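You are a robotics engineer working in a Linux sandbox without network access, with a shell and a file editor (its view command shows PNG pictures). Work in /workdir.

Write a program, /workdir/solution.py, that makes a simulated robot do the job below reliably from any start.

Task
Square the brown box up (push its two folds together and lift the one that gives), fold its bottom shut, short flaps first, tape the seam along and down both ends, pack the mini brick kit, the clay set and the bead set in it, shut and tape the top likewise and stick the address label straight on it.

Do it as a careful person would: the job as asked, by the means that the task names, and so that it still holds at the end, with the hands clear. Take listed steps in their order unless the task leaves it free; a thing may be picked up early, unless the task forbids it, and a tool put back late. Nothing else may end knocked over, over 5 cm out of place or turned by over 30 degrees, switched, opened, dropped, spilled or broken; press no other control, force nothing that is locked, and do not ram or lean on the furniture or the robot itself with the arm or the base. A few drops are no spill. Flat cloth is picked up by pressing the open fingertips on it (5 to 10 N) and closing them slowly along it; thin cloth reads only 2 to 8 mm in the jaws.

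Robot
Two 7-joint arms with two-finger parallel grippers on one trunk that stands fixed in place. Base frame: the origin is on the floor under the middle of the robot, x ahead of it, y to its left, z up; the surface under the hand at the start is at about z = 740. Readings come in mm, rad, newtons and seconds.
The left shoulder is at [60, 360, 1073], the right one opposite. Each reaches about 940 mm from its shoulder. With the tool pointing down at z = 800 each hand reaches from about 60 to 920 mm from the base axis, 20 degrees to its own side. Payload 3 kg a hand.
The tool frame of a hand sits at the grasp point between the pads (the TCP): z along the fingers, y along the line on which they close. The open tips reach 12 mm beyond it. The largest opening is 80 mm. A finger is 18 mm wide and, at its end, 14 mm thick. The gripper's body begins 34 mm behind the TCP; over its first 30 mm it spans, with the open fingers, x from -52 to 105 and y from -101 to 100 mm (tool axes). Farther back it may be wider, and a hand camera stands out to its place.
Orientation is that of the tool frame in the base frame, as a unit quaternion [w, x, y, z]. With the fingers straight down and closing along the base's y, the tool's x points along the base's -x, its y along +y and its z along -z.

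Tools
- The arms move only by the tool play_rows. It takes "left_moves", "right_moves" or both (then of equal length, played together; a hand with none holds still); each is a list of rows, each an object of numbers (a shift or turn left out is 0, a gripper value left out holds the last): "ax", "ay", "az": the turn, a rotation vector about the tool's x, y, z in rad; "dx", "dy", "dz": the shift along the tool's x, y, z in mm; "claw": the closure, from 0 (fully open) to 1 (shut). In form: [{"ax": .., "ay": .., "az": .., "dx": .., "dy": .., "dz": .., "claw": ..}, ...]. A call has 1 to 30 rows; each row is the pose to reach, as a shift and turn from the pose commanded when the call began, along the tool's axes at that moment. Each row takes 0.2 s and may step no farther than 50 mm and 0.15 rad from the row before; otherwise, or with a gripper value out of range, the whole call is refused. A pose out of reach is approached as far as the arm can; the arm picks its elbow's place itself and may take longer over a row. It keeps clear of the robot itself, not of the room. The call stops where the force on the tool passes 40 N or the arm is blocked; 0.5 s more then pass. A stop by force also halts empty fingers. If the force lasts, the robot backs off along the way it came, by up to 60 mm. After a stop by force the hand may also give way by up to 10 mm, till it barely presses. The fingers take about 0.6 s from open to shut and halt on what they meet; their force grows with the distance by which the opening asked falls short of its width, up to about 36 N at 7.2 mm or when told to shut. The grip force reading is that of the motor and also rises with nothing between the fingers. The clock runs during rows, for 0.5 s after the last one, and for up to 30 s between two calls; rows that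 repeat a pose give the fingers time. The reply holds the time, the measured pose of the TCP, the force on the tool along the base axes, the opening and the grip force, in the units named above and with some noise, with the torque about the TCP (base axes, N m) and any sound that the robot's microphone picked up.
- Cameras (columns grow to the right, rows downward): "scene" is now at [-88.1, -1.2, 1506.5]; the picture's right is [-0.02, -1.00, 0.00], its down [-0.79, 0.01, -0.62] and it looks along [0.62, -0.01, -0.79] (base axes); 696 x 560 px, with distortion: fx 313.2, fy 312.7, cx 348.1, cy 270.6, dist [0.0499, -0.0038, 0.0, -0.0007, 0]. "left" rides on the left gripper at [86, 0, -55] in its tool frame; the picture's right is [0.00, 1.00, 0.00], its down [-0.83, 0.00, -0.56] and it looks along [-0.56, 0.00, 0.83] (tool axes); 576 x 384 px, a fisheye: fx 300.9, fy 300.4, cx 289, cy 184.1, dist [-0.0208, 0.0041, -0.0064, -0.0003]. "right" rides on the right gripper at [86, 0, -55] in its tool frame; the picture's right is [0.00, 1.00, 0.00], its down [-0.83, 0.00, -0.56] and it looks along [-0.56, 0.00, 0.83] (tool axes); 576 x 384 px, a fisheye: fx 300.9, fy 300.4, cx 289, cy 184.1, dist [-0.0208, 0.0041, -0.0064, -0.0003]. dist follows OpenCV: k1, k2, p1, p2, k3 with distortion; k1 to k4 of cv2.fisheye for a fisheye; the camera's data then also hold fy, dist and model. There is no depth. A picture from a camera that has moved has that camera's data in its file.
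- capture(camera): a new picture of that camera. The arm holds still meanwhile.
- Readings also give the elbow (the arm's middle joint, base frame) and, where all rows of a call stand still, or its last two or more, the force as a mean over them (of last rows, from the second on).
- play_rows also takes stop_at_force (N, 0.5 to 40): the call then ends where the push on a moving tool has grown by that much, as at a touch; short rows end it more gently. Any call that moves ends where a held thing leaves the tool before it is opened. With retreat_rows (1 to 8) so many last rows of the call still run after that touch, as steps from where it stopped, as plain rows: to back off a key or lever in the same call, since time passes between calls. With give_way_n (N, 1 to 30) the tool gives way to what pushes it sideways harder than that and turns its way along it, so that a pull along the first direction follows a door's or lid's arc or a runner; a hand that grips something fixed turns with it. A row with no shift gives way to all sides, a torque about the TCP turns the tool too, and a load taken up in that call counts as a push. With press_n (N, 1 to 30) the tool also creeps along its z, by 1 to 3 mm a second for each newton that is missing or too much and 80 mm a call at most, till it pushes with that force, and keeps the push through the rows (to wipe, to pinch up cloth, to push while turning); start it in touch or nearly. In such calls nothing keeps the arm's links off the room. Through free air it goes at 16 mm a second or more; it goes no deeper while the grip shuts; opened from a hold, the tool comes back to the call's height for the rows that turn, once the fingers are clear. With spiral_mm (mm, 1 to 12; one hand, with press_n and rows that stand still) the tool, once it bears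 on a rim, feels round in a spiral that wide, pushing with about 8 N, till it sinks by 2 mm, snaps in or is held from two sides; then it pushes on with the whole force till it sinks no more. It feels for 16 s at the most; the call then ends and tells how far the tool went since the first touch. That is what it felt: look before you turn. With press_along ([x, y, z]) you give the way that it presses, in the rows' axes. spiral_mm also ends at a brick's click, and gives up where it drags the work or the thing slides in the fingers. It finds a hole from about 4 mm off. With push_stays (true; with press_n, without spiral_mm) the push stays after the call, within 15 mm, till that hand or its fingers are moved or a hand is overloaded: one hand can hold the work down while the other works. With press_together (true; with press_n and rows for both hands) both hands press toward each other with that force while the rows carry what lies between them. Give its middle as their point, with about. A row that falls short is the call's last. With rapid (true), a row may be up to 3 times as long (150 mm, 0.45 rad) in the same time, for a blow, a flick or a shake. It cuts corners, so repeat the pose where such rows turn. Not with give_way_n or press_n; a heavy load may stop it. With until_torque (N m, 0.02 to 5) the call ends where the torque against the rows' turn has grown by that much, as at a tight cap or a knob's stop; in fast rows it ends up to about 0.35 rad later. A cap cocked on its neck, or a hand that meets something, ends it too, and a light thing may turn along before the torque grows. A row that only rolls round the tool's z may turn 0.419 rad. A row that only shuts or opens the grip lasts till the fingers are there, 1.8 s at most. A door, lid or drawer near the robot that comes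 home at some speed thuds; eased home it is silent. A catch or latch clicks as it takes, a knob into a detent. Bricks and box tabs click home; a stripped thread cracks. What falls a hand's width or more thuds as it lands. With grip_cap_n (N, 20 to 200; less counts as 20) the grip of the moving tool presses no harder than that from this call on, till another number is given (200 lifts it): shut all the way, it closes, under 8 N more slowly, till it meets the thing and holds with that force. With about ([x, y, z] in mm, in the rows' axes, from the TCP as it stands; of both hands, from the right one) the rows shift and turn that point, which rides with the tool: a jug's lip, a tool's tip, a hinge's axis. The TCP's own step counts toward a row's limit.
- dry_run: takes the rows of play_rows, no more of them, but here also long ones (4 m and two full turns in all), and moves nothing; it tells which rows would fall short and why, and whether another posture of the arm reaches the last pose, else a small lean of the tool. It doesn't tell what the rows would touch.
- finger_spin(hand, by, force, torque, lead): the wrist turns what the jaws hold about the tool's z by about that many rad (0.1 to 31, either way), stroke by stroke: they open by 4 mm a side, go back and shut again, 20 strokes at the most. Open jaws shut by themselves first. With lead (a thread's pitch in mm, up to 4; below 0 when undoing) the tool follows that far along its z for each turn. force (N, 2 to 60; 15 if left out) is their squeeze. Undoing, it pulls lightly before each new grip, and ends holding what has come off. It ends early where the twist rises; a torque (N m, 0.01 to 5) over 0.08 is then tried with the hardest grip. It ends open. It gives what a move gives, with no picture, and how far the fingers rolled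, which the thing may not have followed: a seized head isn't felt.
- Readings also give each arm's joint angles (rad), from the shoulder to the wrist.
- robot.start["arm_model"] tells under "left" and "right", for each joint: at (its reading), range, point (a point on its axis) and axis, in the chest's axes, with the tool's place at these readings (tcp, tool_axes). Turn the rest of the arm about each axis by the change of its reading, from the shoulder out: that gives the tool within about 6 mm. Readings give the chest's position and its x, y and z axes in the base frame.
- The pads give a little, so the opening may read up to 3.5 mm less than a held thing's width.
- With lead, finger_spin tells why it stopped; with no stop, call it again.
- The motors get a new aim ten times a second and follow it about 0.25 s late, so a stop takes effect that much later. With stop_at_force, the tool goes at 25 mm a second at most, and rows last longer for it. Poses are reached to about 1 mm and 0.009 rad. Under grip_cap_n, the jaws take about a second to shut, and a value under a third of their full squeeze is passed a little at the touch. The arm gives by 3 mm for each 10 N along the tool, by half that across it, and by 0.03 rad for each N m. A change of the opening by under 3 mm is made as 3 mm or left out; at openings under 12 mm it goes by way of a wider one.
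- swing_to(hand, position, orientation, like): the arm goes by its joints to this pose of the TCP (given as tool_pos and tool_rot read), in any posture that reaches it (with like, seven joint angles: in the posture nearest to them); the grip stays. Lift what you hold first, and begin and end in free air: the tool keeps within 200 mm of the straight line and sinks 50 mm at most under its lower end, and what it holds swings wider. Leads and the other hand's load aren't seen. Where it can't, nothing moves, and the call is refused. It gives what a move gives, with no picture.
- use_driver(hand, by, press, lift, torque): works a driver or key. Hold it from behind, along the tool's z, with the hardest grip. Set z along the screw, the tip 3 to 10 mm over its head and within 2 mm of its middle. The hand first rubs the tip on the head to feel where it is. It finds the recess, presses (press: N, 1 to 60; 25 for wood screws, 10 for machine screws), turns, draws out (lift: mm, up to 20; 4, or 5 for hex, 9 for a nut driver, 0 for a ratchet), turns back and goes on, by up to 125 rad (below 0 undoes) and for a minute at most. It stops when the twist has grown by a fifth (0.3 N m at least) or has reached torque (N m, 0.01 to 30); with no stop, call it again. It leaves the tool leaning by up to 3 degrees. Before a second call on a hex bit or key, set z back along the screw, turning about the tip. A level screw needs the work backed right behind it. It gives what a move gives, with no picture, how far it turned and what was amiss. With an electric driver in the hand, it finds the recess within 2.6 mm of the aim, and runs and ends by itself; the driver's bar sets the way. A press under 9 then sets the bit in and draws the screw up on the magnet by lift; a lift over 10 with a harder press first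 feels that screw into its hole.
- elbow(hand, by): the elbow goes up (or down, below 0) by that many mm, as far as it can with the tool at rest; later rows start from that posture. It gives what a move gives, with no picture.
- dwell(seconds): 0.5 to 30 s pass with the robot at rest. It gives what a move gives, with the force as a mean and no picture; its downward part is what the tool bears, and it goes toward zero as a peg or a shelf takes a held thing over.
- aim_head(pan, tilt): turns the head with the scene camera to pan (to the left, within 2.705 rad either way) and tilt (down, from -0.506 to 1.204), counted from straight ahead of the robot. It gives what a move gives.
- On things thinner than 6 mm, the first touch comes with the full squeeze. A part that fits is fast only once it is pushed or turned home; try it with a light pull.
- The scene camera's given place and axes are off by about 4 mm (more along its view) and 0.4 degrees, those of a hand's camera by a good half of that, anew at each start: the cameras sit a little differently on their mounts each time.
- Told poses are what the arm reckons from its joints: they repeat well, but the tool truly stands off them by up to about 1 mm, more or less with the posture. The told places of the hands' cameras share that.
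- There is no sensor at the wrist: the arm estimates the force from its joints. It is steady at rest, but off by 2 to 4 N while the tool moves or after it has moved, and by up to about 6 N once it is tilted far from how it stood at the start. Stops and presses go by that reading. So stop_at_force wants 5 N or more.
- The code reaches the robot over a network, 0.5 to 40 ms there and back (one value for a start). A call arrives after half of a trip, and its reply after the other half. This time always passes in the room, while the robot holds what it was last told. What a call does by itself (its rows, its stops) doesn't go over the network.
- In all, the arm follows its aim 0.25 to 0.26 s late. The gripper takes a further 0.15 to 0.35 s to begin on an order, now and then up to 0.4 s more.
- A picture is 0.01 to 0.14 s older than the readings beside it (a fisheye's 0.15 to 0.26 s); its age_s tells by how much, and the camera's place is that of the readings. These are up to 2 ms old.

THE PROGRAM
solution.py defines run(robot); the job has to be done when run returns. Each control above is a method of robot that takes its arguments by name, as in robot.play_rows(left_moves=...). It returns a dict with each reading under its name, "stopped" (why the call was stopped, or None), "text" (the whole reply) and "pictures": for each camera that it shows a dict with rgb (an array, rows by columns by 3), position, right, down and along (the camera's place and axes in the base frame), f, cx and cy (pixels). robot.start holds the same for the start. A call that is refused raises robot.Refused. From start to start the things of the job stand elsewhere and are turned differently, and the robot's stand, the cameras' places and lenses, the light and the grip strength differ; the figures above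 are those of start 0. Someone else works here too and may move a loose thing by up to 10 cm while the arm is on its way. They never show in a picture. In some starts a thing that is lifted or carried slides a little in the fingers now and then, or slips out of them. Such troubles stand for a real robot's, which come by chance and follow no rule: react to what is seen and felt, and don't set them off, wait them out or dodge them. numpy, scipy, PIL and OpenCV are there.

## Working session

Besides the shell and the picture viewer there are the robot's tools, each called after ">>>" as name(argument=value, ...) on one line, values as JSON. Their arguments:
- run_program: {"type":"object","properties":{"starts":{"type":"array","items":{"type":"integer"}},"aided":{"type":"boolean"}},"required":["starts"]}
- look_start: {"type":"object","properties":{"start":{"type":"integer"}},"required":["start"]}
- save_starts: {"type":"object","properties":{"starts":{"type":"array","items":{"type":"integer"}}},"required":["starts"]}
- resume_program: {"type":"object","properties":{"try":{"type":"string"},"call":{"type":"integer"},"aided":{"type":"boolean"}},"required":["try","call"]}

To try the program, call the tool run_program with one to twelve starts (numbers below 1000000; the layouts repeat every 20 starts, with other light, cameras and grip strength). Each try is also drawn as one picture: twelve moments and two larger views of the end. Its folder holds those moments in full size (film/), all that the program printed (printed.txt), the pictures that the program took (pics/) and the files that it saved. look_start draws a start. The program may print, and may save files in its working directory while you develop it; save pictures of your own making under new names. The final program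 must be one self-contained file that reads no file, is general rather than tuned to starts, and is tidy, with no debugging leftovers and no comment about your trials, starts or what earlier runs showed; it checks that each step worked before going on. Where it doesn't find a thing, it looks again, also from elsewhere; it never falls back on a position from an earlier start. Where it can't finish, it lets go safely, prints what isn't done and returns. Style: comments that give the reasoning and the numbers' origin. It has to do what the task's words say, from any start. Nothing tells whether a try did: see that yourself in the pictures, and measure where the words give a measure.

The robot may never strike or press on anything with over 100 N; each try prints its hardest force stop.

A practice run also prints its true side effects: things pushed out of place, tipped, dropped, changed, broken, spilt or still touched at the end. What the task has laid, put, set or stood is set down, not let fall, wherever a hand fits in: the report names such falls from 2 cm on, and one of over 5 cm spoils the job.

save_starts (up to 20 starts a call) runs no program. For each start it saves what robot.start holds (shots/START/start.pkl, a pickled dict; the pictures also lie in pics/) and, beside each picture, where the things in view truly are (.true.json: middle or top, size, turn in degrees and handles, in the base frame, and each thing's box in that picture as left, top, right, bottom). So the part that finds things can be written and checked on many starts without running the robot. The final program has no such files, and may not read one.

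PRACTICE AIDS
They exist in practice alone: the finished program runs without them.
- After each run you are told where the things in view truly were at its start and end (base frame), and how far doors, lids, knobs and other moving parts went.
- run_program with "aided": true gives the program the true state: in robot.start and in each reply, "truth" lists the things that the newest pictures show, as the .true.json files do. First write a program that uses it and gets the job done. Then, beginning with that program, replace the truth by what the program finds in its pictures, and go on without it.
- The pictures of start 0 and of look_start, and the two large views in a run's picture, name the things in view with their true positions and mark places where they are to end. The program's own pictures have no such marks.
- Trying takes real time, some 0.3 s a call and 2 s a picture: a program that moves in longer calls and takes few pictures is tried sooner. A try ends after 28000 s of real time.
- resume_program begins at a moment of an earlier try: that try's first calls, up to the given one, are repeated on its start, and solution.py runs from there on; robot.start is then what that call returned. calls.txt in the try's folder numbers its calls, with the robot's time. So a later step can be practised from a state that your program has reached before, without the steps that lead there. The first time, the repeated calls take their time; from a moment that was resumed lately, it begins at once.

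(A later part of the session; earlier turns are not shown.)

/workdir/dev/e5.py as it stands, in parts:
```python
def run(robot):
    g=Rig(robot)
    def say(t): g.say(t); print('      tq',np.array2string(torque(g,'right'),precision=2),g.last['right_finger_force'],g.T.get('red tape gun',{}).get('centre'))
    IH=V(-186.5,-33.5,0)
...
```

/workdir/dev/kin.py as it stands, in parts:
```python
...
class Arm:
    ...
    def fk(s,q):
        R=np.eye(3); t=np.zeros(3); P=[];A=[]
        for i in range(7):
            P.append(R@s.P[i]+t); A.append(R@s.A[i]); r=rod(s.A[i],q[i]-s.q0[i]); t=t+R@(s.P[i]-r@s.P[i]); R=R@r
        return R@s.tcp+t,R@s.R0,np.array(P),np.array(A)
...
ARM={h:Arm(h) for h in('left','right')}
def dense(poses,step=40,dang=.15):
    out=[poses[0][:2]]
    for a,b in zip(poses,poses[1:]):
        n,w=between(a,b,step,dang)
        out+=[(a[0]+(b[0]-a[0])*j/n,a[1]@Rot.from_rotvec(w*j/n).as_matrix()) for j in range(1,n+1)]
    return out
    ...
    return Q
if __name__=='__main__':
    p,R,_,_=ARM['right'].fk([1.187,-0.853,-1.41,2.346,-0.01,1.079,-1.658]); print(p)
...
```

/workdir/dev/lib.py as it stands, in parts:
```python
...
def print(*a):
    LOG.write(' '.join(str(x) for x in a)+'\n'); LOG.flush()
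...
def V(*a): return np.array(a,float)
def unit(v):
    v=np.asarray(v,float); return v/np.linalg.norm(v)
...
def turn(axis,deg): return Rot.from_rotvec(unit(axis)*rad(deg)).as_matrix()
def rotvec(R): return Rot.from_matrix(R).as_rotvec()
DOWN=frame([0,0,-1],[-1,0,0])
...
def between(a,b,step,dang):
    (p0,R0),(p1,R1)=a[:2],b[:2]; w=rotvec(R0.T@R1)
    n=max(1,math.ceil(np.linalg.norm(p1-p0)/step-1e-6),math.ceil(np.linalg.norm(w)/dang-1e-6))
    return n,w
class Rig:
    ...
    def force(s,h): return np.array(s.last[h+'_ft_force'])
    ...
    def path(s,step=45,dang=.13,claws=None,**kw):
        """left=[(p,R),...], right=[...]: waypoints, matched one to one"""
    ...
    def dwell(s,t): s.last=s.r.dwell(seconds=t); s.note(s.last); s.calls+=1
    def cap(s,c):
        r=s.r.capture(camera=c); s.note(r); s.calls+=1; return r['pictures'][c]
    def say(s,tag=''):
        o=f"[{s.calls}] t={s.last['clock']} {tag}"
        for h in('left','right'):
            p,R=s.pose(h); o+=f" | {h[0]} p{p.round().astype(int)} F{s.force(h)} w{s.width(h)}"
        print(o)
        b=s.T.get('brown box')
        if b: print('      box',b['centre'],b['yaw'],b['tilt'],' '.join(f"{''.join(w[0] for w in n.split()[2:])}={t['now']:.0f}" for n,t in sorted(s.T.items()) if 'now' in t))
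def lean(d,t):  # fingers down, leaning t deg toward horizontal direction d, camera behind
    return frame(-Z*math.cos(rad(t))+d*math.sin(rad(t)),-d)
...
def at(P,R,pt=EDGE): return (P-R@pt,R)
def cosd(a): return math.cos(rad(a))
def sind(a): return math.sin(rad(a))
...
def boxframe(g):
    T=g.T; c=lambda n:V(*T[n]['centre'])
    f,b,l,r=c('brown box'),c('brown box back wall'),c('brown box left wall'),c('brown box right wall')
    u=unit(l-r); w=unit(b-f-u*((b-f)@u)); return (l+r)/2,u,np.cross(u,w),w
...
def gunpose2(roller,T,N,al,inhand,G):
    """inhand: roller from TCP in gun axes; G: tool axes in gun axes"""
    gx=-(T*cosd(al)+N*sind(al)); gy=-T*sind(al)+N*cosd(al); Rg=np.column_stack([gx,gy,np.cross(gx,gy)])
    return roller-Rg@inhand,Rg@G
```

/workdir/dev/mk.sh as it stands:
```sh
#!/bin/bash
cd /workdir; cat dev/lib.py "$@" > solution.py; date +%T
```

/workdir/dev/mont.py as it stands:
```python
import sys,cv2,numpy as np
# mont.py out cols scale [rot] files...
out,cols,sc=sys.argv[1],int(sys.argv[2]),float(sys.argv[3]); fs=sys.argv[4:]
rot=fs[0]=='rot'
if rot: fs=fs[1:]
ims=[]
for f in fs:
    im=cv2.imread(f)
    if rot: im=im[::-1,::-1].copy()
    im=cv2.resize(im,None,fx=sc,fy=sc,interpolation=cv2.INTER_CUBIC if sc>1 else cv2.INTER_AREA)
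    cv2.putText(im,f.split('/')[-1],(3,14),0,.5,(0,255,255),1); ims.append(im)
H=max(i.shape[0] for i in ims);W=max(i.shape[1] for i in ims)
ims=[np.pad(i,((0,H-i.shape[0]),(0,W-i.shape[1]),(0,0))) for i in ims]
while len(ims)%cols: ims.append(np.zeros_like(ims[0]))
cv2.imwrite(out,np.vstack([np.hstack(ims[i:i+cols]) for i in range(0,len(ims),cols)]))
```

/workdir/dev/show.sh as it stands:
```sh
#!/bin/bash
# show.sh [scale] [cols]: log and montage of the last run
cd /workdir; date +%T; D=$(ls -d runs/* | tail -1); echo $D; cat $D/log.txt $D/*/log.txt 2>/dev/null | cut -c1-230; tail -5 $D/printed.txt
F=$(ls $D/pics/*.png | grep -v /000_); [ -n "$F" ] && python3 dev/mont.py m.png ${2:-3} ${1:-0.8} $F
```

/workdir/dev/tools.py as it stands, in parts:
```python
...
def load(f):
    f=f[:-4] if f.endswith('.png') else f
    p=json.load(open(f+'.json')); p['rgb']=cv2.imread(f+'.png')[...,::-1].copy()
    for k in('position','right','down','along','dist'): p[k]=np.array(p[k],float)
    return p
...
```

View /workdir/m.png

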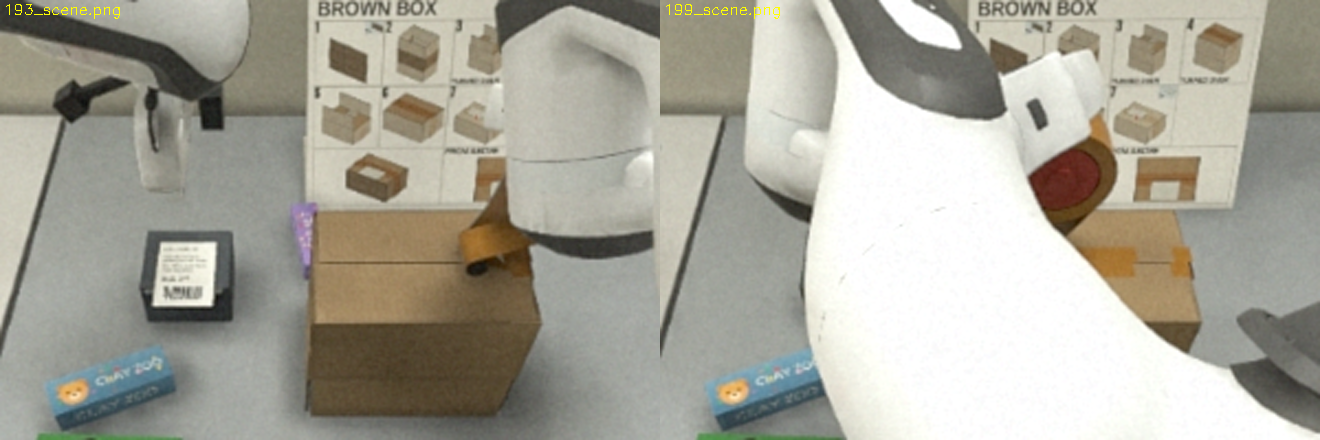

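```bash
cd /workdir; cat > /tmp/k.py <<'E'
import sys; sys.path.insert(0,'/workdir/dev')
from kin import *
np.set_printoptions(precision=2)
def track(a,poses,q,k=0,home=None,w=np.ones(7),lim=0):
    q=np.array(q,float); mid=(a.lo+a.hi)/2; half=(a.hi-a.lo)/2
    for p,R in dense(poses,10,.03):
        for it in range(2):
            pp,RR,P,A=a.fk(q); e=np.r_[(p-pp)/1000,rotvec(R@RR.T)]
            J=np.vstack([np.cross(A,pp-P).T/1000,A.T]); Ji=(w[:,None]*J.T)@np.linalg.inv(J@(w[:,None]*J.T)+1e-5*np.eye(6))
            x=(q-mid)/half
            gq=-k*(q-(mid if home is None else home))-lim*x**7
            q=np.clip(q+Ji@e+(np.eye(7)-Ji@J)@gq,a.lo,a.hi)
    return q
c=V(478.5,-175.5,876); u=Y
G=V(479,-596,769); Rg=turn(Z,10); W=lambda x,y,z:G+Rg@V(x,y,z); GR=DOWN@turn(Z,180)@turn(Y,30); IH=V(186.5,-33.5,-6)
P=lambda a,b,al:gunpose2(c+u*a+Z*(52.75+b),u,Z,al,IH,GR)
cases=[('right',[-0.73,-0.09,0.04,2.71,1.19,0.43,1.2],[(W(-90,-17,140),Rg@GR),(W(-45,-17,6),Rg@GR)],[-0.67,0.41,0.08,2.43,1.8,0.34,0.61]),
('right',[-0.67,0.41,0.08,2.43,1.8,0.34,0.61],[(W(-45,-17,6),Rg@GR),(W(-45,-17,206),Rg@GR),P(-170,-50,120)],[-0.59,-0.47,0.22,2.85,1.98,0.72,-1.72]),
('right',[-0.59,-0.47,0.22,2.85,1.98,0.72,-1.72],[P(-170,-50,120),P(-129,-50,120),P(-129,0,120),P(-40,5,115)],[-0.34,-0.75,0.55,2.85,2.17,0.37,-1.41]),
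('left',[-1.019,1.112,1.602,2.335,-0.749,0.51,-0.611],[ARM['left'].fk([-1.019,1.112,1.602,2.335,-0.749,0.51,-0.611])[:2],(V(470,7,1065),DOWN),(V(470,-5,990),DOWN)],[-0.464,0.283,1.232,2.157,-0.339,0.915,0.963]),
('right',[1.187,-0.853,-1.41,2.346,-0.01,1.079,-1.658],[ARM['right'].fk([1.187,-0.853,-1.41,2.346,-0.01,1.079,-1.658])[:2],(V(470,-388,1065),DOWN),(V(470,-376,990),DOWN)],[0.41,-0.328,-0.456,2.616,-0.187,0.834,0.098]),
('left',[0.47,1.16,1.1,0.44,-0.72,1.92,-1.97],[ARM['left'].fk([0.47,1.16,1.1,0.44,-0.72,1.92,-1.97])[:2],at(V(508,-173,928),lean(-X,20)),at(V(555,-173,1020),lean(-X,20)),(V(479,-106,1066),lean(-Y,0)),(V(481,-106,940),lean(-Y,0))],[0.05,0.56,0.88,1.87,-0.53,0.95,-0.41])]
for h,q,poses,qe in cases:
    print(h,V(*qe))
    for kw in({},dict(k=.005),dict(lim=.1),dict(k=.005,home=ARM[h].q0),dict(k=.02,home=ARM[h].q0)):
        print('    ',track(ARM[h],poses,q,**kw),list(kw))
E
time python3 /tmp/k.py
```

```text
right [-0.67  0.41  0.08  2.43  1.8   0.34  0.61]
     [-0.68  0.4   0.09  2.43  1.81  0.33  0.61] []
     [-0.62  0.4   0.04  2.43  1.81  0.35  0.62] ['k']
     [-0.68  0.4   0.09  2.43  1.81  0.33  0.61] ['lim']
     [-0.62  0.4   0.03  2.43  1.81  0.35  0.62] ['k', 'home']
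     [-0.48  0.4  -0.1   2.44  1.82  0.4   0.64] ['k', 'home']
right [-0.59 -0.47  0.22  2.85  1.98  0.72 -1.72]
     [-0.58 -0.46  0.21  2.85  1.98  0.71 -1.73] []
     [-0.46 -0.46  0.09  2.84  1.97  0.67 -1.76] ['k']
     [-0.58 -0.47  0.21  2.85  1.98  0.71 -1.73] ['lim']
     [-0.46 -0.45  0.09  2.84  1.97  0.66 -1.76] ['k', 'home']
     [-0.45 -0.45  0.08  2.84  1.97  0.66 -1.76] ['k', 'home']
right [-0.34 -0.75  0.55  2.85  2.17  0.37 -1.41]
     [-0.34 -0.74  0.56  2.84  2.18  0.35 -1.44] []
     [-0.33 -0.73  0.55  2.84  2.19  0.34 -1.46] ['k']
     [-0.3  -0.72  0.52  2.83  2.2   0.33 -1.48] ['lim']
     [-0.34 -0.74  0.56  2.84  2.18  0.35 -1.45] ['k', 'home']
     [-0.35 -0.75  0.57  2.84  2.18  0.36 -1.43] ['k', 'home']
left [-0.46  0.28  1.23  2.16 -0.34  0.92  0.96]
     [-1.35 -0.21  2.05  2.16  0.24  0.9   0.56] []
     [-1.18 -0.32  1.86  2.15  0.39  0.93  0.45] ['k']
     [-0.46  0.28  1.23  2.16 -0.33  0.92  0.96] ['lim']
     [-0.45  0.28  1.22  2.16 -0.33  0.92  0.96] ['k', 'home']
     [-0.39  0.24  1.15  2.16 -0.27  0.9   0.92] ['k', 'home']
right [ 0.41 -0.33 -0.46  2.62 -0.19  0.83  0.1 ]
     [ 0.43 -0.33 -0.47  2.62 -0.2   0.83  0.12] []
     [ 0.2  -0.31 -0.24  2.62 -0.1   0.82  0.04] ['k']
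     [ 0.43 -0.33 -0.47  2.62 -0.2   0.83  0.12] ['lim']
     [ 0.32 -0.32 -0.36  2.62 -0.15  0.83  0.08] ['k', 'home']
     [ 0.15 -0.3  -0.19  2.62 -0.08  0.82  0.02] ['k', 'home']
left [ 0.05  0.56  0.88  1.87 -0.53  0.95 -0.41]
     [-2.86 -1.73  2.86  0.1   2.86 -0.58 -3.65] []
     [ 0.27  0.47  0.62  1.89 -0.34  0.9  -0.52] ['k']
     [-0.08  0.69  1.06  1.85 -0.7   1.03 -0.3 ] ['lim']
     [ 0.23  0.48  0.67  1.88 -0.37  0.91 -0.5 ] ['k', 'home']
     [ 0.49  0.41  0.38  1.89 -0.19  0.87 -0.61] ['k', 'home']
real	0m1.101s
user	0m1.153s
sys	0m0.076s
```

```bash
cd /workdir; cat > dev/lay.py <<'E'
import json,glob,numpy as np,cv2
def things(n):
    T={}
    for f in glob.glob(f'/workdir/shots/{n}/pics/*.true.json'):
        for t in json.load(open(f))['things']: T[t['name']]=t
    return T
def rect(c,l,w,yaw):
    a=np.radians(yaw); u=np.array([np.cos(a),np.sin(a)]); v=np.array([-u[1],u[0]]); c=np.array(c[:2])
    return np.array([c+s*l/2*u+t*w/2*v for s,t in((1,1),(1,-1),(-1,-1),(-1,1))])
if __name__=='__main__':
    ims=[]; k=.235
    for n in range(20):
        T=things(n); im=np.full((int(850*k),int(1300*k),3),255,np.uint8)
        px=lambda P:np.c_[(500-P[:,1])*k,(1000-P[:,0])*k].astype(np.int32)
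        for x in range(200,1000,100): cv2.polylines(im,[px(np.array([[x,500],[x,-800]]))],0,(225,225,225))
        for y in range(-800,500,100): cv2.polylines(im,[px(np.array([[0,y],[1000,y]]))],0,(225,225,225) if y else (150,150,150))
        for name,col in(('mini brick kit',(0,160,0)),('clay set',(255,120,0)),('bead set',(200,0,160)),('label feeder',(0,0,0)),('box leaflet',(120,120,120)),('red tape gun',(0,0,255))):
            if name not in T: continue
            t=T[name]; 
            if 'gun' in name:
                a=np.radians(t['yaw']); R=np.array([[np.cos(a),-np.sin(a)],[np.sin(a),np.cos(a)]]); c=np.array(t['centre'][:2])
                cv2.fillPoly(im,[px(rect(c+R@[-90,-17],125,20,t['yaw']))],col); cv2.circle(im,tuple(px((c+R@[34,7.5])[None])[0].tolist()),int(55*k),(0,140,255),-1); cv2.circle(im,tuple(px((c+R@[141,-50])[None])[0].tolist()),3,(0,0,0),-1)
            else: cv2.fillPoly(im,[px(rect(t['centre'],*t['size'][:2],t['yaw']))],col)
        b=T['brown box']; a=np.radians(b['yaw']); c=np.array(b['centre'][:2])+85*np.array([np.cos(a),np.sin(a)])
        cv2.polylines(im,[px(rect(c,410,274,b['yaw']))],1,(30,90,150),2); cv2.putText(im,str(n),(3,14),0,.5,(0,0,0)); cv2.rectangle(im,(0,0),(im.shape[1]-1,im.shape[0]-1),(0,0,0))
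        ims.append(im)
    cv2.imwrite('/workdir/m.png',np.vstack([np.hstack(ims[i:i+5]) for i in range(0,20,5)]))
E
python3 dev/lay.py
```

```text
(no output)
```

View /workdir/m.png

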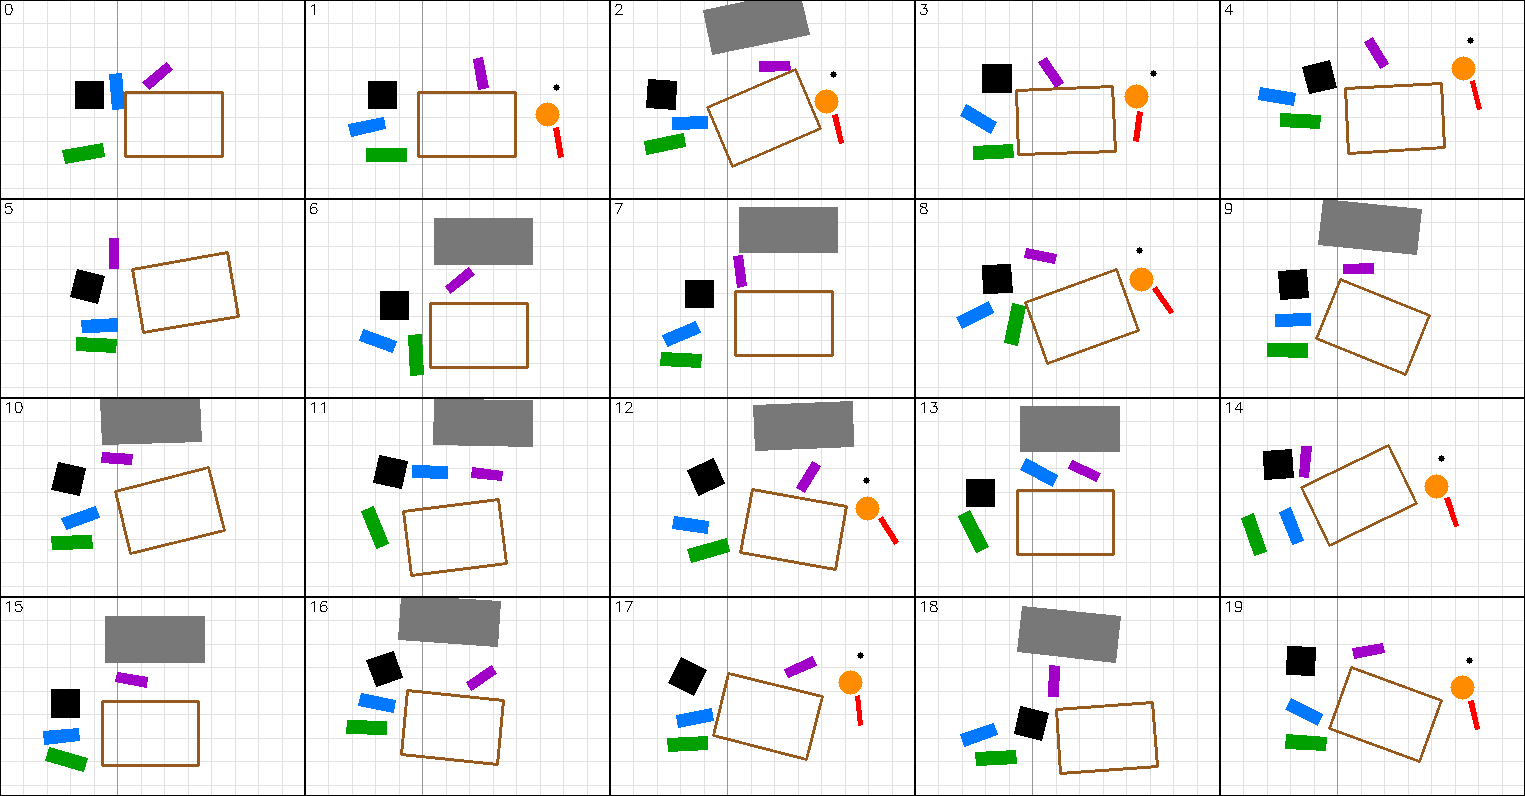

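```bash
cd /workdir; cat > dev/kin2.py <<'E'
import pickle,sys
sys.path.insert(0,'/workdir/dev')
from lib import *
from builtins import print
S=pickle.load(open('/workdir/shots/7/start.pkl','rb'))
def skew(a): return np.cross(np.eye(3),a)
class Arm:
    def __init__(s,h,start=S):
        m=start['arm_model'][h]; C=np.array(start['chest axes']).T; c=np.array(start['chest position'])
        s.q0=np.array(m['at']); s.lo,s.hi=np.array(m['range']).T; s.P=np.array(m['point'])@C.T+c; s.A=np.array([unit(a) for a in m['axis']])@C.T
        s.tcp=C@m['tcp']+c; s.R0=C@np.array(m['tool_axes']).T; s.K=np.array([skew(a) for a in s.A]); s.K2=s.K@s.K
    def fk(s,q):
        d=(q-s.q0)[...,None,None]; r=np.eye(3)+np.sin(d)*s.K+(1-np.cos(d))*s.K2
        R=r[:,0]; P=[np.broadcast_to(s.P[0],(len(q),3))]; A=[R@s.A[0]]
        for i in range(1,7):
            P.append(P[-1]+R@(s.P[i]-s.P[i-1])); A.append(R@s.A[i]); R=R@r[:,i]
        return P[-1]+R@(s.tcp-s.P[6]),R@s.R0,np.stack(P,1),np.stack(A,1)
    def step(s,q,p,R,damp=1e-4,cap=.5):
        pp,RR,P,A=s.fk(q); e=np.c_[(p-pp)/1000,Rot.from_matrix(R@RR.transpose(0,2,1)).as_rotvec()]
        Jt=np.concatenate([np.cross(A,pp[:,None]-P)/1000,A],2)
        d=(Jt@np.linalg.solve(Jt.transpose(0,2,1)@Jt+damp*np.eye(6),e[...,None]))[...,0]
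        d*=np.minimum(1,cap/(np.abs(d).max(1,keepdims=True)+1e-9))
        return np.clip(q+d,s.lo,s.hi),np.abs(e).max(1),P
    def postures(s,p,R,n=96):
        q=s.lo+(s.hi-s.lo)*np.random.default_rng(0).uniform(.1,.9,(n,7))
        for i in range(30): q,e,P=s.step(q,p,R,1e-2 if i<20 else 1e-5)
        return q[e<1e-3]
    def follow(s,q,poses):
        m=np.full(q.shape,9.); sp=np.zeros(len(q)); err=sp.copy(); el=sp+9999; Q=[]
        for p,R in dense(poses,25,.08):
            q0=q; q,_,_=s.step(q,p,R); q,e,P=s.step(q,p,R)
            m=np.minimum(m,np.minimum(q-s.lo,s.hi-q)); sp=np.maximum(sp,np.abs(q-q0).max(1)); err=np.maximum(err,e); el=np.minimum(el,P[:,3,2]); Q.append(q)
        return m,sp,err,el,np.array(Q)
def dense(poses,step=40,dang=.15):
    out=[poses[0][:2]]
    for a,b in zip(poses,poses[1:]):
        n,w=between(a,b,step,dang)
        out+=[(a[0]+(b[0]-a[0])*j/n,a[1]@Rot.from_rotvec(w*j/n).as_matrix()) for j in range(1,n+1)]
    return out
ARM={h:Arm(h) for h in('left','right')}
def best(h,poses,n=96):
    a=ARM[h]; q=a.postures(*poses[0][:2],n)
    if not len(q): return -1,0,0,0,None
    m,sp,err,el,Q=a.follow(q,poses); sc=np.minimum(m.min(1),(.45-sp)*1.5)-np.maximum(0,1000-el)/200-50*np.maximum(err-.01,0); i=sc.argmax()
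    return sc[i],m[i].argmin()+1,sp[i],el[i],Q[:,i]
E
cat > /tmp/k.py <<'E'
import sys; sys.path.insert(0,'/workdir/dev')
from kin2 import *
from multiprocessing import Pool
grips={'0':DOWN,'15':DOWN@turn(Y,-15),'f0':DOWN@turn(Z,180),'f30':DOWN@turn(Z,180)@turn(Y,30)}
def job(a):
    yaw,name=a; GR=grips[name]; o=f'{yaw} {name:4}'; u=V(cosd(yaw),sind(yaw),0)
    for top in(929,845):
      o+=' |'
      for cx,cy in((430,-120),(430,-280),(500,-200),(560,-120),(560,-280)):
        c=V(cx,cy,top); P=lambda a,b,al:gunpose2(c+u*a+Z*b,u,Z,al,V(186.5,-33.5,-4),GR)
        tape=[P(-160,-50,95),P(-133,10,95),P(0,10,70),P(133,10,42),P(133,-55,40),P(175,-55,55),P(175,40,55)]
        b=best('right',tape,64); o+=f' {max(b[0],-.99):5.2f}j{b[1]}'
    return o
if __name__=='__main__':
    for o in Pool(2).map(job,[(y,n) for y in(120,135,150,170,190,210) for n in grips]): print(o)
E
time OMP_NUM_THREADS=1 python3 /tmp/k.py
```

```text
120 0    | -0.99j2 -0.99j2 -0.99j5 -0.99j2 -0.99j5 | -0.99j1 -0.99j2 -0.99j2 -0.99j2 -0.99j5
120 15   |  0.13j5 -0.99j4  0.21j4  0.16j5  0.20j4 |  0.05j5 -0.99j4  0.02j5  0.02j2 -0.99j5
120 f0   | -0.99j2 -0.99j2 -0.99j5 -0.99j2 -0.99j5 | -0.99j1 -0.99j2 -0.99j2 -0.99j2 -0.99j3
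120 f30  |  0.27j4  0.07j6  0.28j4  0.29j7  0.36j4 |  0.19j4 -0.68j4  0.25j4  0.16j7  0.19j4
135 0    | -0.99j5 -0.99j2 -0.99j4 -0.99j5 -0.99j4 | -0.99j2 -0.99j2 -0.99j4 -0.99j5 -0.99j4
135 15   |  0.13j4 -0.99j4  0.05j5  0.19j5 -0.99j1 |  0.00j5 -0.99j4 -0.99j4 -0.99j5 -0.99j4
135 f0   | -0.99j5 -0.99j2 -0.99j3 -0.99j5 -0.99j4 | -0.99j2 -0.99j2 -0.99j3 -0.99j5 -0.99j4
135 f30  |  0.18j4 -0.99j4  0.23j4  0.42j5  0.16j4 |  0.15j4 -0.99j4  0.09j6  0.17j1 -0.99j4
150 0    | -0.99j4 -0.99j1 -0.99j4 -0.99j5 -0.99j4 | -0.99j4 -0.99j1 -0.99j4 -0.99j5 -0.99j4
150 15   |  0.00j4 -0.99j1 -0.99j2 -0.99j2 -0.99j4 | -0.99j4 -0.99j1 -0.99j3 -0.99j5 -0.99j4
150 f0   | -0.99j3 -0.99j1 -0.99j4 -0.99j5 -0.99j4 | -0.99j3 -0.99j1 -0.99j4 -0.99j1 -0.99j4
150 f30  |  0.16j5 -0.99j1  0.05j4  0.16j2 -0.99j4 |  0.07j4 -0.99j4 -0.99j2 -0.99j5 -0.99j4
170 0    | -0.99j1 -0.99j1 -0.99j1  0.02j4 -0.99j4 | -0.99j1 -0.99j1 -0.99j1  0.09j4 -0.99j4
170 15   | -0.99j3 -0.99j2 -0.99j1  0.00j4 -0.99j1 | -0.99j2 -0.99j1 -0.99j1  0.01j4 -0.99j4
170 f0   | -0.99j1 -0.99j1 -0.99j1 -0.99j4 -0.99j4 | -0.99j1 -0.99j1 -0.99j1 -0.99j4 -0.99j1
170 f30  | -0.99j4 -0.99j1 -0.99j1  0.01j4 -0.99j1 | -0.99j4 -0.99j1 -0.99j1 -0.99j4 -0.99j1
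190 0    | -0.99j1  0.07j4  0.07j4  0.11j4  0.37j4 | -0.99j1  0.06j4  0.14j4  0.11j4  0.37j4
190 15   | -0.99j1 -0.99j4 -0.99j4 -0.99j4  0.20j4 | -0.99j1 -0.00j4 -0.99j2 -0.39j4  0.19j4
190 f0   | -0.99j1  0.02j4  0.01j4  0.10j4  0.23j4 | -0.99j1 -0.78j4 -0.99j4  0.05j4  0.25j4
190 f30  | -0.99j1 -0.99j3 -0.99j1 -0.99j4  0.01j4 | -0.99j1 -0.99j2 -0.99j1 -0.99j4 -0.72j4
210 0    |  0.16j4  0.41j4  0.45j4 -0.99j0  0.43j2 |  0.13j4  0.40j4  0.48j4 -0.99j0  0.26j2
210 15   |  0.04j4  0.33j4  0.33j4 -0.99j0  0.36j4 |  0.04j4  0.29j4  0.29j4 -0.99j0  0.40j2
210 f0   |  0.08j4  0.37j4  0.35j4 -0.99j0  0.38j2 |  0.03j4  0.36j4  0.35j4 -0.99j0  0.12j2
210 f30  | -0.99j4  0.16j4  0.12j4 -0.99j0  0.27j4 | -0.99j4  0.14j2  0.09j4 -0.01j4  0.37j4
real	0m3.917s
user	0m7.317s
sys	0m0.061s
```

```bash
cd /workdir; cat > dev/e11.py <<'E'
def run(robot):
    g=Rig(robot); g.cap('scene')
    c,u,v,w=boxframe(g); hz=c[2]+47
    def say(t):
        T=g.T; print(t,'L',g.force('left'),'R',g.force('right'),T['brown box']['centre'],' '.join(f"{k[0]}={T[f'brown box {k} bottom flap']['now']:.0f}" for k in('back','front','left','right')),T['brown box left wall']['now'])
    def tip(s,a,b,t,e=-9): return at(c+s*w*(86.75-a)+Z*(51+b),lean(-s*w,t),V(e,0,12))+(0.3,)
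    def run(L,**kw): return g.path(left=[tip(1,*x) for x in L],right=[tip(-1,*x) for x in L],**kw)
    g.path(left=[(V(480,-50,1080),turn(Z,-90)@DOWN)],right=[(V(430,-330,1080),DOWN)])
    run([(10,110,0,9),(6,48,0,9)]); say('in')
    for ph in(20,45,70,90,110,130,145):
        run([(-46*sind(ph)+2*cosd(ph),46*cosd(ph)+2*sind(ph),0,9)],step=6); say(f'out {ph}')
        if g.force('right')[2]>22: break
    run([(-30,0,0,9),(-25,60,0,9)],step=10); g.dwell(1); say('released'); g.cap('scene')
    run([(-120,70,15),(-110,-10,15)],step=20); say('outside')
    for ph in(-85,-65,-45,-25,0,25,45):
        r=np.interp(ph,[-85,0],[72,60])
        run([(r*sind(ph)-2,r*cosd(ph),15)],step=8); say(f'back {ph}')
        if ph in(25,): run([(-40,60,15)],step=10); say('   rest'); break
    run([(-30,100,0)])
    g.path(left=[(V(480,-30,1080),turn(Z,-90)@DOWN)],right=[(V(430,-330,1080),DOWN)])
    c,u,v,w=boxframe(g)
    def tips(a,b): return {h:(V(c[0],c[1],hz+b+12)+s*Y*(123.5-a+54),DOWN,0) for h,s in(('left',1),('right',-1))}
    def run2(L,**kw): return g.path(left=[tips(*x)['left'] for x in L],right=[tips(*x)['right'] for x in L],**kw)
    run2([(-20,130),(-8,55)]); run2([(8,54),(22,46),(33,30),(37,12),(37,0),(35,-15)],step=8); say('short')
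    run2([(37,0),(37,50)],step=10); say('rest')
    run2([(37,0),(35,-15)],step=10); g.dwell(25); say('held')
    run2([(37,0),(37,50)],step=10); say('rest'); g.cap('scene'); g.dwell(5); say('later')
E
dev/mk.sh dev/e11.py
```

```text
19:39:58
```

>>> resume_program(try="runs/014_start7", call=66, aided=true)

```text
start 7: the program ran to its end; ended at 163 s after 31 calls; force stops 2, the hardest at 44 N; side effects: none; picture: runs/019_start7/film.png
truly, at the start (base frame, mm): brown box middle [470.0, -155.0, 742.0], turned -90.0 degrees; mini brick kit middle [314.0, 197.0, 760.0], turned 87.0 degrees; brown box inside top [425.0, -155.0, 828.0], turned -90.0 degrees; clay set middle [426.0, 196.0, 760.0], turned -67.0 degrees; bead set middle [692.0, -53.0, 757.0], turned 8.0 degrees; address label middle [570.0, 120.0, 815.0], turned -90.0 degrees; label feeder middle [596.0, 120.0, 777.0], turned -90.0 degrees; brown box back top flap middle [564.0, -325.0, 752.0], turned to 0.0 degrees (shut 90.0, open 0.0); brown box front top flap middle [564.0, -155.0, 742.0], turned to 0.0 degrees (shut 90.0, open 0.0); brown box left top flap middle [560.0, -120.0, 749.0], turned to 0.0 degrees (shut 90.0, open 0.0); brown box back wall middle [470.0, -325.0, 752.0], turned to 178.0 degrees (shut 90.0, open 0.0); brown box left wall middle [470.0, -120.0, 749.0], turned to 2.0 degrees (shut 90.0, open 0.0); brown box back bottom flap middle [376.0, -325.0, 752.0], turned to 0.0 degrees (shut 90.0, open 0.0); brown box front bottom flap middle [376.0, -155.0, 742.0], turned to 0.0 degrees (shut 90.0, open 0.0); brown box left bottom flap middle [380.0, -120.0, 749.0], turned to 0.0 degrees (shut 90.0, open 0.0); box leaflet middle [869.0, -260.0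, 873.0], turned -90.0 degrees
truly, at the end (base frame, mm): brown box middle [376.0, -189.0, 876.0], turned -89.0 degrees; mini brick kit middle [314.0, 197.0, 760.0], turned 87.0 degrees; brown box inside top [463.0, -187.0, 921.0], turned -89.0 degrees; clay set middle [424.0, 208.0, 760.0], turned -66.0 degrees; bead set middle [692.0, -53.0, 757.0], turned 8.0 degrees; address label middle [570.0, 120.0, 815.0], turned -90.0 degrees; brown box right bottom flap middle [467.0, -288.0, 953.0], turned to 46.5 degrees (shut 90.0, open 0.0); brown box left bottom flap middle [458.0, -106.0, 953.0], turned to 46.5 degrees (shut 90.0, open 0.0); brown box left wall middle [461.0, -75.0, 876.0], turned to 83.3 degrees (shut 90.0, open 0.0); brown box right wall middle [464.0, -319.0, 876.0], turned to 83.3 degrees (shut 90.0, open 0.0); brown box back wall middle [549.0, -206.0, 876.0], turned to 96.7 degrees (shut 90.0, open 0.0); brown box back bottom flap middle [592.0, -205.0, 931.0], turned to -85.3 degrees (shut 90.0, open 0.0); brown box front bottom flap middle [333.0, -189.0, 928.0], turned to -88.8 degrees (shut 90.0, open 0.0); brown box left top flap middle [461.0, -76.0, 787.0], turned to 1.2 degrees (shut 90.0, open 0.0); brown box right top flap middle [464.0, -319.0, 787.0], turned to -0.1 degrees (shut 90.0, open 0.0); brown box front top flap middle [377.0, -189.0, 783.0], turned to 1.7 degrees (shut 90.0, open 0.0)
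truly, parts that move: brown box back top flap turns from 90 (shut) to 0 (open) degrees: 0 at the start, -0.8 to 4.2 on the way, 0.3 at the end; brown box front top flap turns from 90 (shut) to 0 (open) degrees: 0 at the start, -0.6 to 1.7 on the way, 1.7 at the end; brown box left top flap turns from 90 (shut) to 0 (open) degrees: 0 at the start, 0 to 1.3 on the way, 1.2 at the end; brown box back wall turns from 90 (shut) to 0 (open) degrees: 178 at the start, 90.4 to 178 on the way, 96.7 at the end; brown box left wall turns from 90 (shut) to 0 (open) degrees: 2 at the start, 2 to 89.6 on the way, 83.3 at the end; brown box back bottom flap turns from 90 (shut) to 0 (open) degrees: 0 at the start, -161.7 to 0 on the way, -85.3 at the end; brown box front bottom flap turns from 90 (shut) to 0 (open) degrees: 0 at the start, -164.8 to 0.3 on the way, -88.8 at the end; brown box left bottom flap turns from 90 (shut) to 0 (open) degrees: 0 at the start, 0 to 79.5 on the way, 46.5 at the end
```

```bash
cd /workdir; dev/show.sh 0.7 3
```

```text
19:42:10
runs/019_start7
   # 3 ['stopped in row 13 (left hand): the arm was blocked (arm near the other arm); the commanded pose is now the mea']
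in L [-0.8 -1.9  1.7] R [-1.5 -0.2  0. ] [384.0, -190.0, 876.0] b=0 f=0 l=0 r=-0 89.6
out 20 L [-8.   0.   6.7] R [ 4.9 -1.9  6.8] [383.0, -191.0, 876.0] b=-15 f=-14 l=0 r=-0 87.3
out 45 L [-7.7  1.8  7. ] R [ 7.6 -2.2  4.5] [384.0, -191.0, 876.0] b=-40 f=-40 l=0 r=-0 87.3
out 70 L [-2.4 -0.8  9.1] R [ 2.  -3.6  7.9] [384.0, -191.0, 876.0] b=-64 f=-65 l=0 r=-0 87.3
out 90 L [ 1.4 -1.6  7.6] R [-2.   0.   6.9] [384.0, -191.0, 876.0] b=-86 f=-86 l=0 r=-0 87.3
out 110 L [ 3.1 -3.7  9.9] R [-5.   1.  10.1] [384.0, -191.0, 876.0] b=-110 f=-115 l=0 r=-0 87.3
out 130 L [ 4.  -2.6  9. ] R [-5.   0.2  7.5] [384.0, -191.0, 876.0] b=-141 f=-145 l=0 r=-0 87.4
out 145 L [ 6.1 -0.9  3. ] R [-5.   0.   5.2] [384.0, -191.0, 876.0] b=-162 f=-165 l=0 r=-0 87.4
released L [-0.2 -1.3  0.6] R [-1.   0.  -1.3] [377.0, -184.0, 876.0] b=-86 f=-89 l=-0 r=0 81.1
   SHORT left [-66.2   0.6  75.4] 0.17378631826113636 [0.522, 1.318, 1.333, 0.41, -1.183, 1.763, -2.203]
   SHORT right [48.  -0.  76.6] 0.12976816790755785 [0.546, -0.805, 0.099, 2.985, -0.009, 0.85, 0.621]
   # 14 ['left hand out of reach, approached as far as the arm can: row 3 (row 3: the arm is stretched; short by 18.0 mm']
outside L [-0.3 -2.6  1.5] R [-0.4 -1.2  0.3] [377.0, -184.0, 876.0] b=-86 f=-89 l=-0 r=0 81.1
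   SHORT left [-29.8   1.5  56.5] 0.16777514690307127 [0.51, 1.311, 1.307, 0.433, -1.148, 1.754, -2.196]
   SHORT right [10.1  0.4 52.9] 0.11564849003111574 [0.471, -0.81, 0.204, 3.005, 0.082, 0.819, 0.565]
   # 15 ['left hand out of reach, approached as far as the arm can: row 1 (row 1: the arm is stretched; short by 5.0 mm ']
back -85 L [-2.5 -0.9  1.2] R [-0.9 -0.5  0.5] [377.0, -184.0, 876.0] b=-86 f=-89 l=-0 r=0 81.1
   SHORT left [-20.6   1.7  33.7] 0.16778610863200347 [0.508, 1.311, 1.306, 0.433, -1.147, 1.756, -2.196]
   SHORT right [ 0.6 -0.4 23.9] 0.09164135630485702 [0.471, -0.813, 0.216, 3.03, 0.079, 0.778, 0.576]
   # 16 ['left hand out of reach, approached as far as the arm can: row 1 (row 1: the arm is stretched; short by 7.0 mm ']
back -65 L [-2.9 -1.   0.2] R [-0.3 -0.6  0.7] [377.0, -184.0, 876.0] b=-86 f=-89 l=-0 r=0 81.1
   SHORT left [-6.   2.5 15. ] 0.15780141011180523 [0.545, 1.293, 1.173, 0.386, -1.021, 1.749, -2.224]
   # 17 ['left hand out of reach, approached as far as the arm can: row 1 (row 1: the arm is stretched; short by 6.0 mm ']
back -45 L [ 0.  -1.7  0.5] R [-0.7 -0.2  0.2] [377.0, -184.0, 876.0] b=-86 f=-89 l=-0 r=0 81.1
   SHORT left [12.4  2.5  5.7] 0.15170318393288826 [0.552, 1.274, 1.093, 0.387, -0.934, 1.742, -2.229]
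   SHORT right [-23.1   0.1  -2.9] 0.06759091460286408 [0.295, -0.813, 0.417, 3.011, 0.271, 0.754, 0.428]
   # 18 ['left hand out of reach, approached as far as the arm can: row 1 (row 1: the arm is stretched; short by 3.0 mm ']
back -25 L [-0.6 -1.1 -0.2] R [-1.9 -0.3 -0.3] [377.0, -184.0, 876.0] b=-86 f=-89 l=-0 r=0 81.1
back 0 L [-1.2 -0.8  0.2] R [-1.4 -1.2 -1. ] [377.0, -184.0, 876.0] b=-86 f=-89 l=-0 r=0 81.1
back 25 L [-0.5 -2.7  1.2] R [-1.4 -0.4  0.6] [377.0, -184.0, 876.0] b=-86 f=-89 l=-0 r=0 81.1
   SHORT left [-31.8  -0.4  -3.2] 0.008321551176174669 [0.536, 1.269, 1.073, 0.424, -0.784, 1.81, -2.197]
   SHORT right [27.3  0.3 -2.3] 0.007422827678454746 [0.216, -0.702, 0.424, 2.967, 0.225, 0.611, 0.405]
   # 21 ['left hand out of reach, approached as far as the arm can: row 4 (row 4: the arm is stretched; short by 5.0 mm ']
   rest L [-1.5 -0.6  0.9] R [ 0.  -0.8 -0.9] [377.0, -184.0, 876.0] b=-86 f=-89 l=-0 r=0 81.1
   # 25 ['stopped in row 16 (left hand): the force on the tool passed its limit at 40 N (the readings are from after the']
short L [-2.3  2.1  3.7] R [-1.1 -0.4  5.3] [382.0, -185.0, 876.0] b=-86 f=-89 l=77 r=78 82.5
rest L [ 0.2 -1.2  0.9] R [-0.1 -0.8 -0.8] [376.0, -187.0, 876.0] b=-85 f=-89 l=40 r=40 82.5
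   # 27 ['stopped in row 7 (left hand): the force on the tool passed its limit at 44 N (the readings are from after the ']
held L [-0.5  0.5  7.3] R [-0.9 -1.   5.3] [381.0, -189.0, 876.0] b=-85 f=-89 l=80 r=80 83.2
rest L [-0.6 -1.7  0.3] R [-0.8 -0.3 -1.1] [376.0, -189.0, 876.0] b=-85 f=-89 l=46 r=46 83.3
later L [-0.3 -1.4 -0.1] R [-1.  -1.1 -0.1] [376.0, -189.0, 876.0] b=-85 f=-89 l=46 r=46 83.3
```

```bash
cd /workdir; cat > /tmp/k.py <<'E'
import sys; sys.path.insert(0,'/workdir/dev')
from kin2 import *
from multiprocessing import Pool
F30=DOWN@turn(Z,180)@turn(Y,30)
def phases(c,yaw):
    t=V(cosd(yaw),sind(yaw),0); n=np.cross(Z,t); out={}
    tl=t if t[1]>0 else -t; nl=n if n[1]>0 else -n
    def two(name,f):
        r=[]
        for h,s in(('left',1),('right',-1)): r.append(max(best(h,p,48)[0] for p in f(s)))
        out[name]=r
    for nm,z in(('dn',876),('up',793)):
        C=V(*c,z)
        two('SF'+nm,lambda s:[[(C+s*tl*a+Z*b,lean(k*n,0)) for a,b in((200,190),(185,114),(140,60),(150,30))] for k in(1,-1)])
        pts=((110,170),(92,110),(42,52)) if nm=='dn' else((185,120),(185,35),(130,105),(92,110),(42,52))
        two('LF'+nm,lambda s:[[at(C+s*nl*a+Z*b,lean(-s*nl,15)) for a,b in pts]])
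        for a1 in(45,-45):
            two(f'Q{a1}'+nm,lambda s:[[at(C+s*tl*(123+g)+Z*b,turn(tl,a)@lean(-s*tl,45)) for g,b,a in((0,1000-z,0),(0,1000-z,a1),(0,25,a1),(40,120,a1))]])
        GR=F30 if yaw<170 else DOWN; P=lambda a,b,al:gunpose2(C+t*a+Z*(b+53),t,Z,al,V(186.5,-33.5,-4),GR)
        out['T'+nm]=[best('right',[P(-160,-50,95),P(-133,10,95),P(0,10,70),P(133,10,42),P(133,-55,40),P(175,-55,55),P(175,40,55)],64)[0]]
    return out
def job(a):
    o=phases(a[1],a[0]); return f'{a[0]} {a[1]} '+' '.join(k+':'+'/'.join(f'{max(x,-.09)*100:2.0f}' for x in v) for k,v in o.items())
if __name__=='__main__':
    for o in Pool(2).map(job,[(y,c) for y in(115,130,210,230) for c in((420,-120),(430,-280),(480,-200),(540,-140),(550,-290))]): print(o)
E
time OMP_NUM_THREADS=1 python3 /tmp/k.py
```

```text
115 (420, -120) SFdn:54/53 LFdn:61/14 Q45dn:30/60 Q-45dn:18/34 Tdn:24 SFup:48/53 LFup:61/-9 Q45up:33/59 Q-45up:15/32 Tup:14
115 (430, -280) SFdn:57/54 LFdn:50/ 0 Q45dn:56/59 Q-45dn:50/50 Tdn: 2 SFup:59/53 LFup:51/-9 Q45up:56/59 Q-45up:42/50 Tup:-1
115 (480, -200) SFdn:57/61 LFdn:56/18 Q45dn:52/59 Q-45dn:37/55 Tdn:25 SFup:57/61 LFup:54/-9 Q45up:54/59 Q-45up:23/54 Tup:22
115 (540, -140) SFdn:58/62 LFdn:51/40 Q45dn:54/58 Q-45dn:23/57 Tdn:49 SFup:57/61 LFup:-9/ 8 Q45up:57/57 Q-45up: 3/55 Tup:24
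115 (550, -290) SFdn:59/61 LFdn:-9/31 Q45dn:59/54 Q-45dn:49/58 Tdn:29 SFup:57/61 LFup:-9/ 3 Q45up:58/56 Q-45up:38/57 Tup:23
130 (420, -120) SFdn:53/61 LFdn:62/13 Q45dn:32/59 Q-45dn:21/54 Tdn:17 SFup:47/61 LFup:62/-9 Q45up:23/59 Q-45up: 9/52 Tup:18
130 (430, -280) SFdn:58/60 LFdn:61/ 6 Q45dn:44/60 Q-45dn:53/59 Tdn: 1 SFup:59/61 LFup:63/-9 Q45up:31/60 Q-45up:58/59 Tup:-9
130 (480, -200) SFdn:57/60 LFdn:61/22 Q45dn:46/59 Q-45dn:39/59 Tdn:25 SFup:58/60 LFup:62/-9 Q45up:39/59 Q-45up:51/55 Tup:16
130 (540, -140) SFdn:57/61 LFdn:60/41 Q45dn:41/34 Q-45dn:44/56 Tdn:17 SFup:56/62 LFup:61/13 Q45up:41/35 Q-45up:38/56 Tup:18
130 (550, -290) SFdn:59/59 LFdn:-9/41 Q45dn:57/-9 Q-45dn:59/58 Tdn:20 SFup:57/61 LFup:-9/17 Q45up:57/-9 Q-45up:58/58 Tup: 0
210 (420, -120) SFdn:61/ 8 LFdn:56/56 Q45dn:-9/-9 Q-45dn:56/ 6 Tdn:14 SFup:62/-9 LFup:30/55 Q45up:-9/-9 Q-45up:56/-9 Tup:11
210 (430, -280) SFdn:55/-9 LFdn:59/49 Q45dn:-9/-9 Q-45dn:38/-9 Tdn:41 SFup:61/-9 LFup:57/49 Q45up:-9/-9 Q-45up:38/-9 Tup:40
210 (480, -200) SFdn:58/13 LFdn:59/61 Q45dn:-9/-9 Q-45dn:42/-9 Tdn:39 SFup:61/ 4 LFup:58/60 Q45up:-9/-9 Q-45up:42/-9 Tup:41
210 (540, -140) SFdn:54/33 LFdn:59/62 Q45dn:-9/15 Q-45dn:-9/ 7 Tdn:45 SFup:59/27 LFup:58/61 Q45up:-9/20 Q-45up:-9/10 Tup:44
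210 (550, -290) SFdn:-9/29 LFdn:58/61 Q45dn:-9/ 6 Q-45dn:-9/-9 Tdn:46 SFup:-9/23 LFup:55/61 Q45up:-9/ 6 Q-45up:-9/-9 Tup:46
230 (420, -120) SFdn:62/11 LFdn:55/61 Q45dn:57/-9 Q-45dn:56/-9 Tdn:47 SFup:62/ 2 LFup:33/59 Q45up:57/-9 Q-45up:54/-9 Tup:49
230 (430, -280) SFdn:62/ 7 LFdn:60/59 Q45dn:-0/-9 Q-45dn:54/-9 Tdn:55 SFup:63/ 2 LFup:58/56 Q45up:-9/-9 Q-45up:43/-9 Tup:56
230 (480, -200) SFdn:62/22 LFdn:59/61 Q45dn:-9/-9 Q-45dn:55/-9 Tdn:52 SFup:63/14 LFup:58/60 Q45up:-9/-9 Q-45up:52/-9 Tup:52
230 (540, -140) SFdn:62/40 LFdn:59/61 Q45dn:-9/18 Q-45dn:54/-9 Tdn:-9 SFup:63/35 LFup:57/60 Q45up:-9/18 Q-45up:50/-9 Tup:-9
230 (550, -290) SFdn:-9/42 LFdn:59/59 Q45dn:-9/28 Q-45dn:31/11 Tdn:-9 SFup:55/36 LFup:55/58 Q45up:-9/28 Q-45up:27/ 0 Tup:-9
real	0m4.780s
user	0m8.370s
sys	0m0.064s
```

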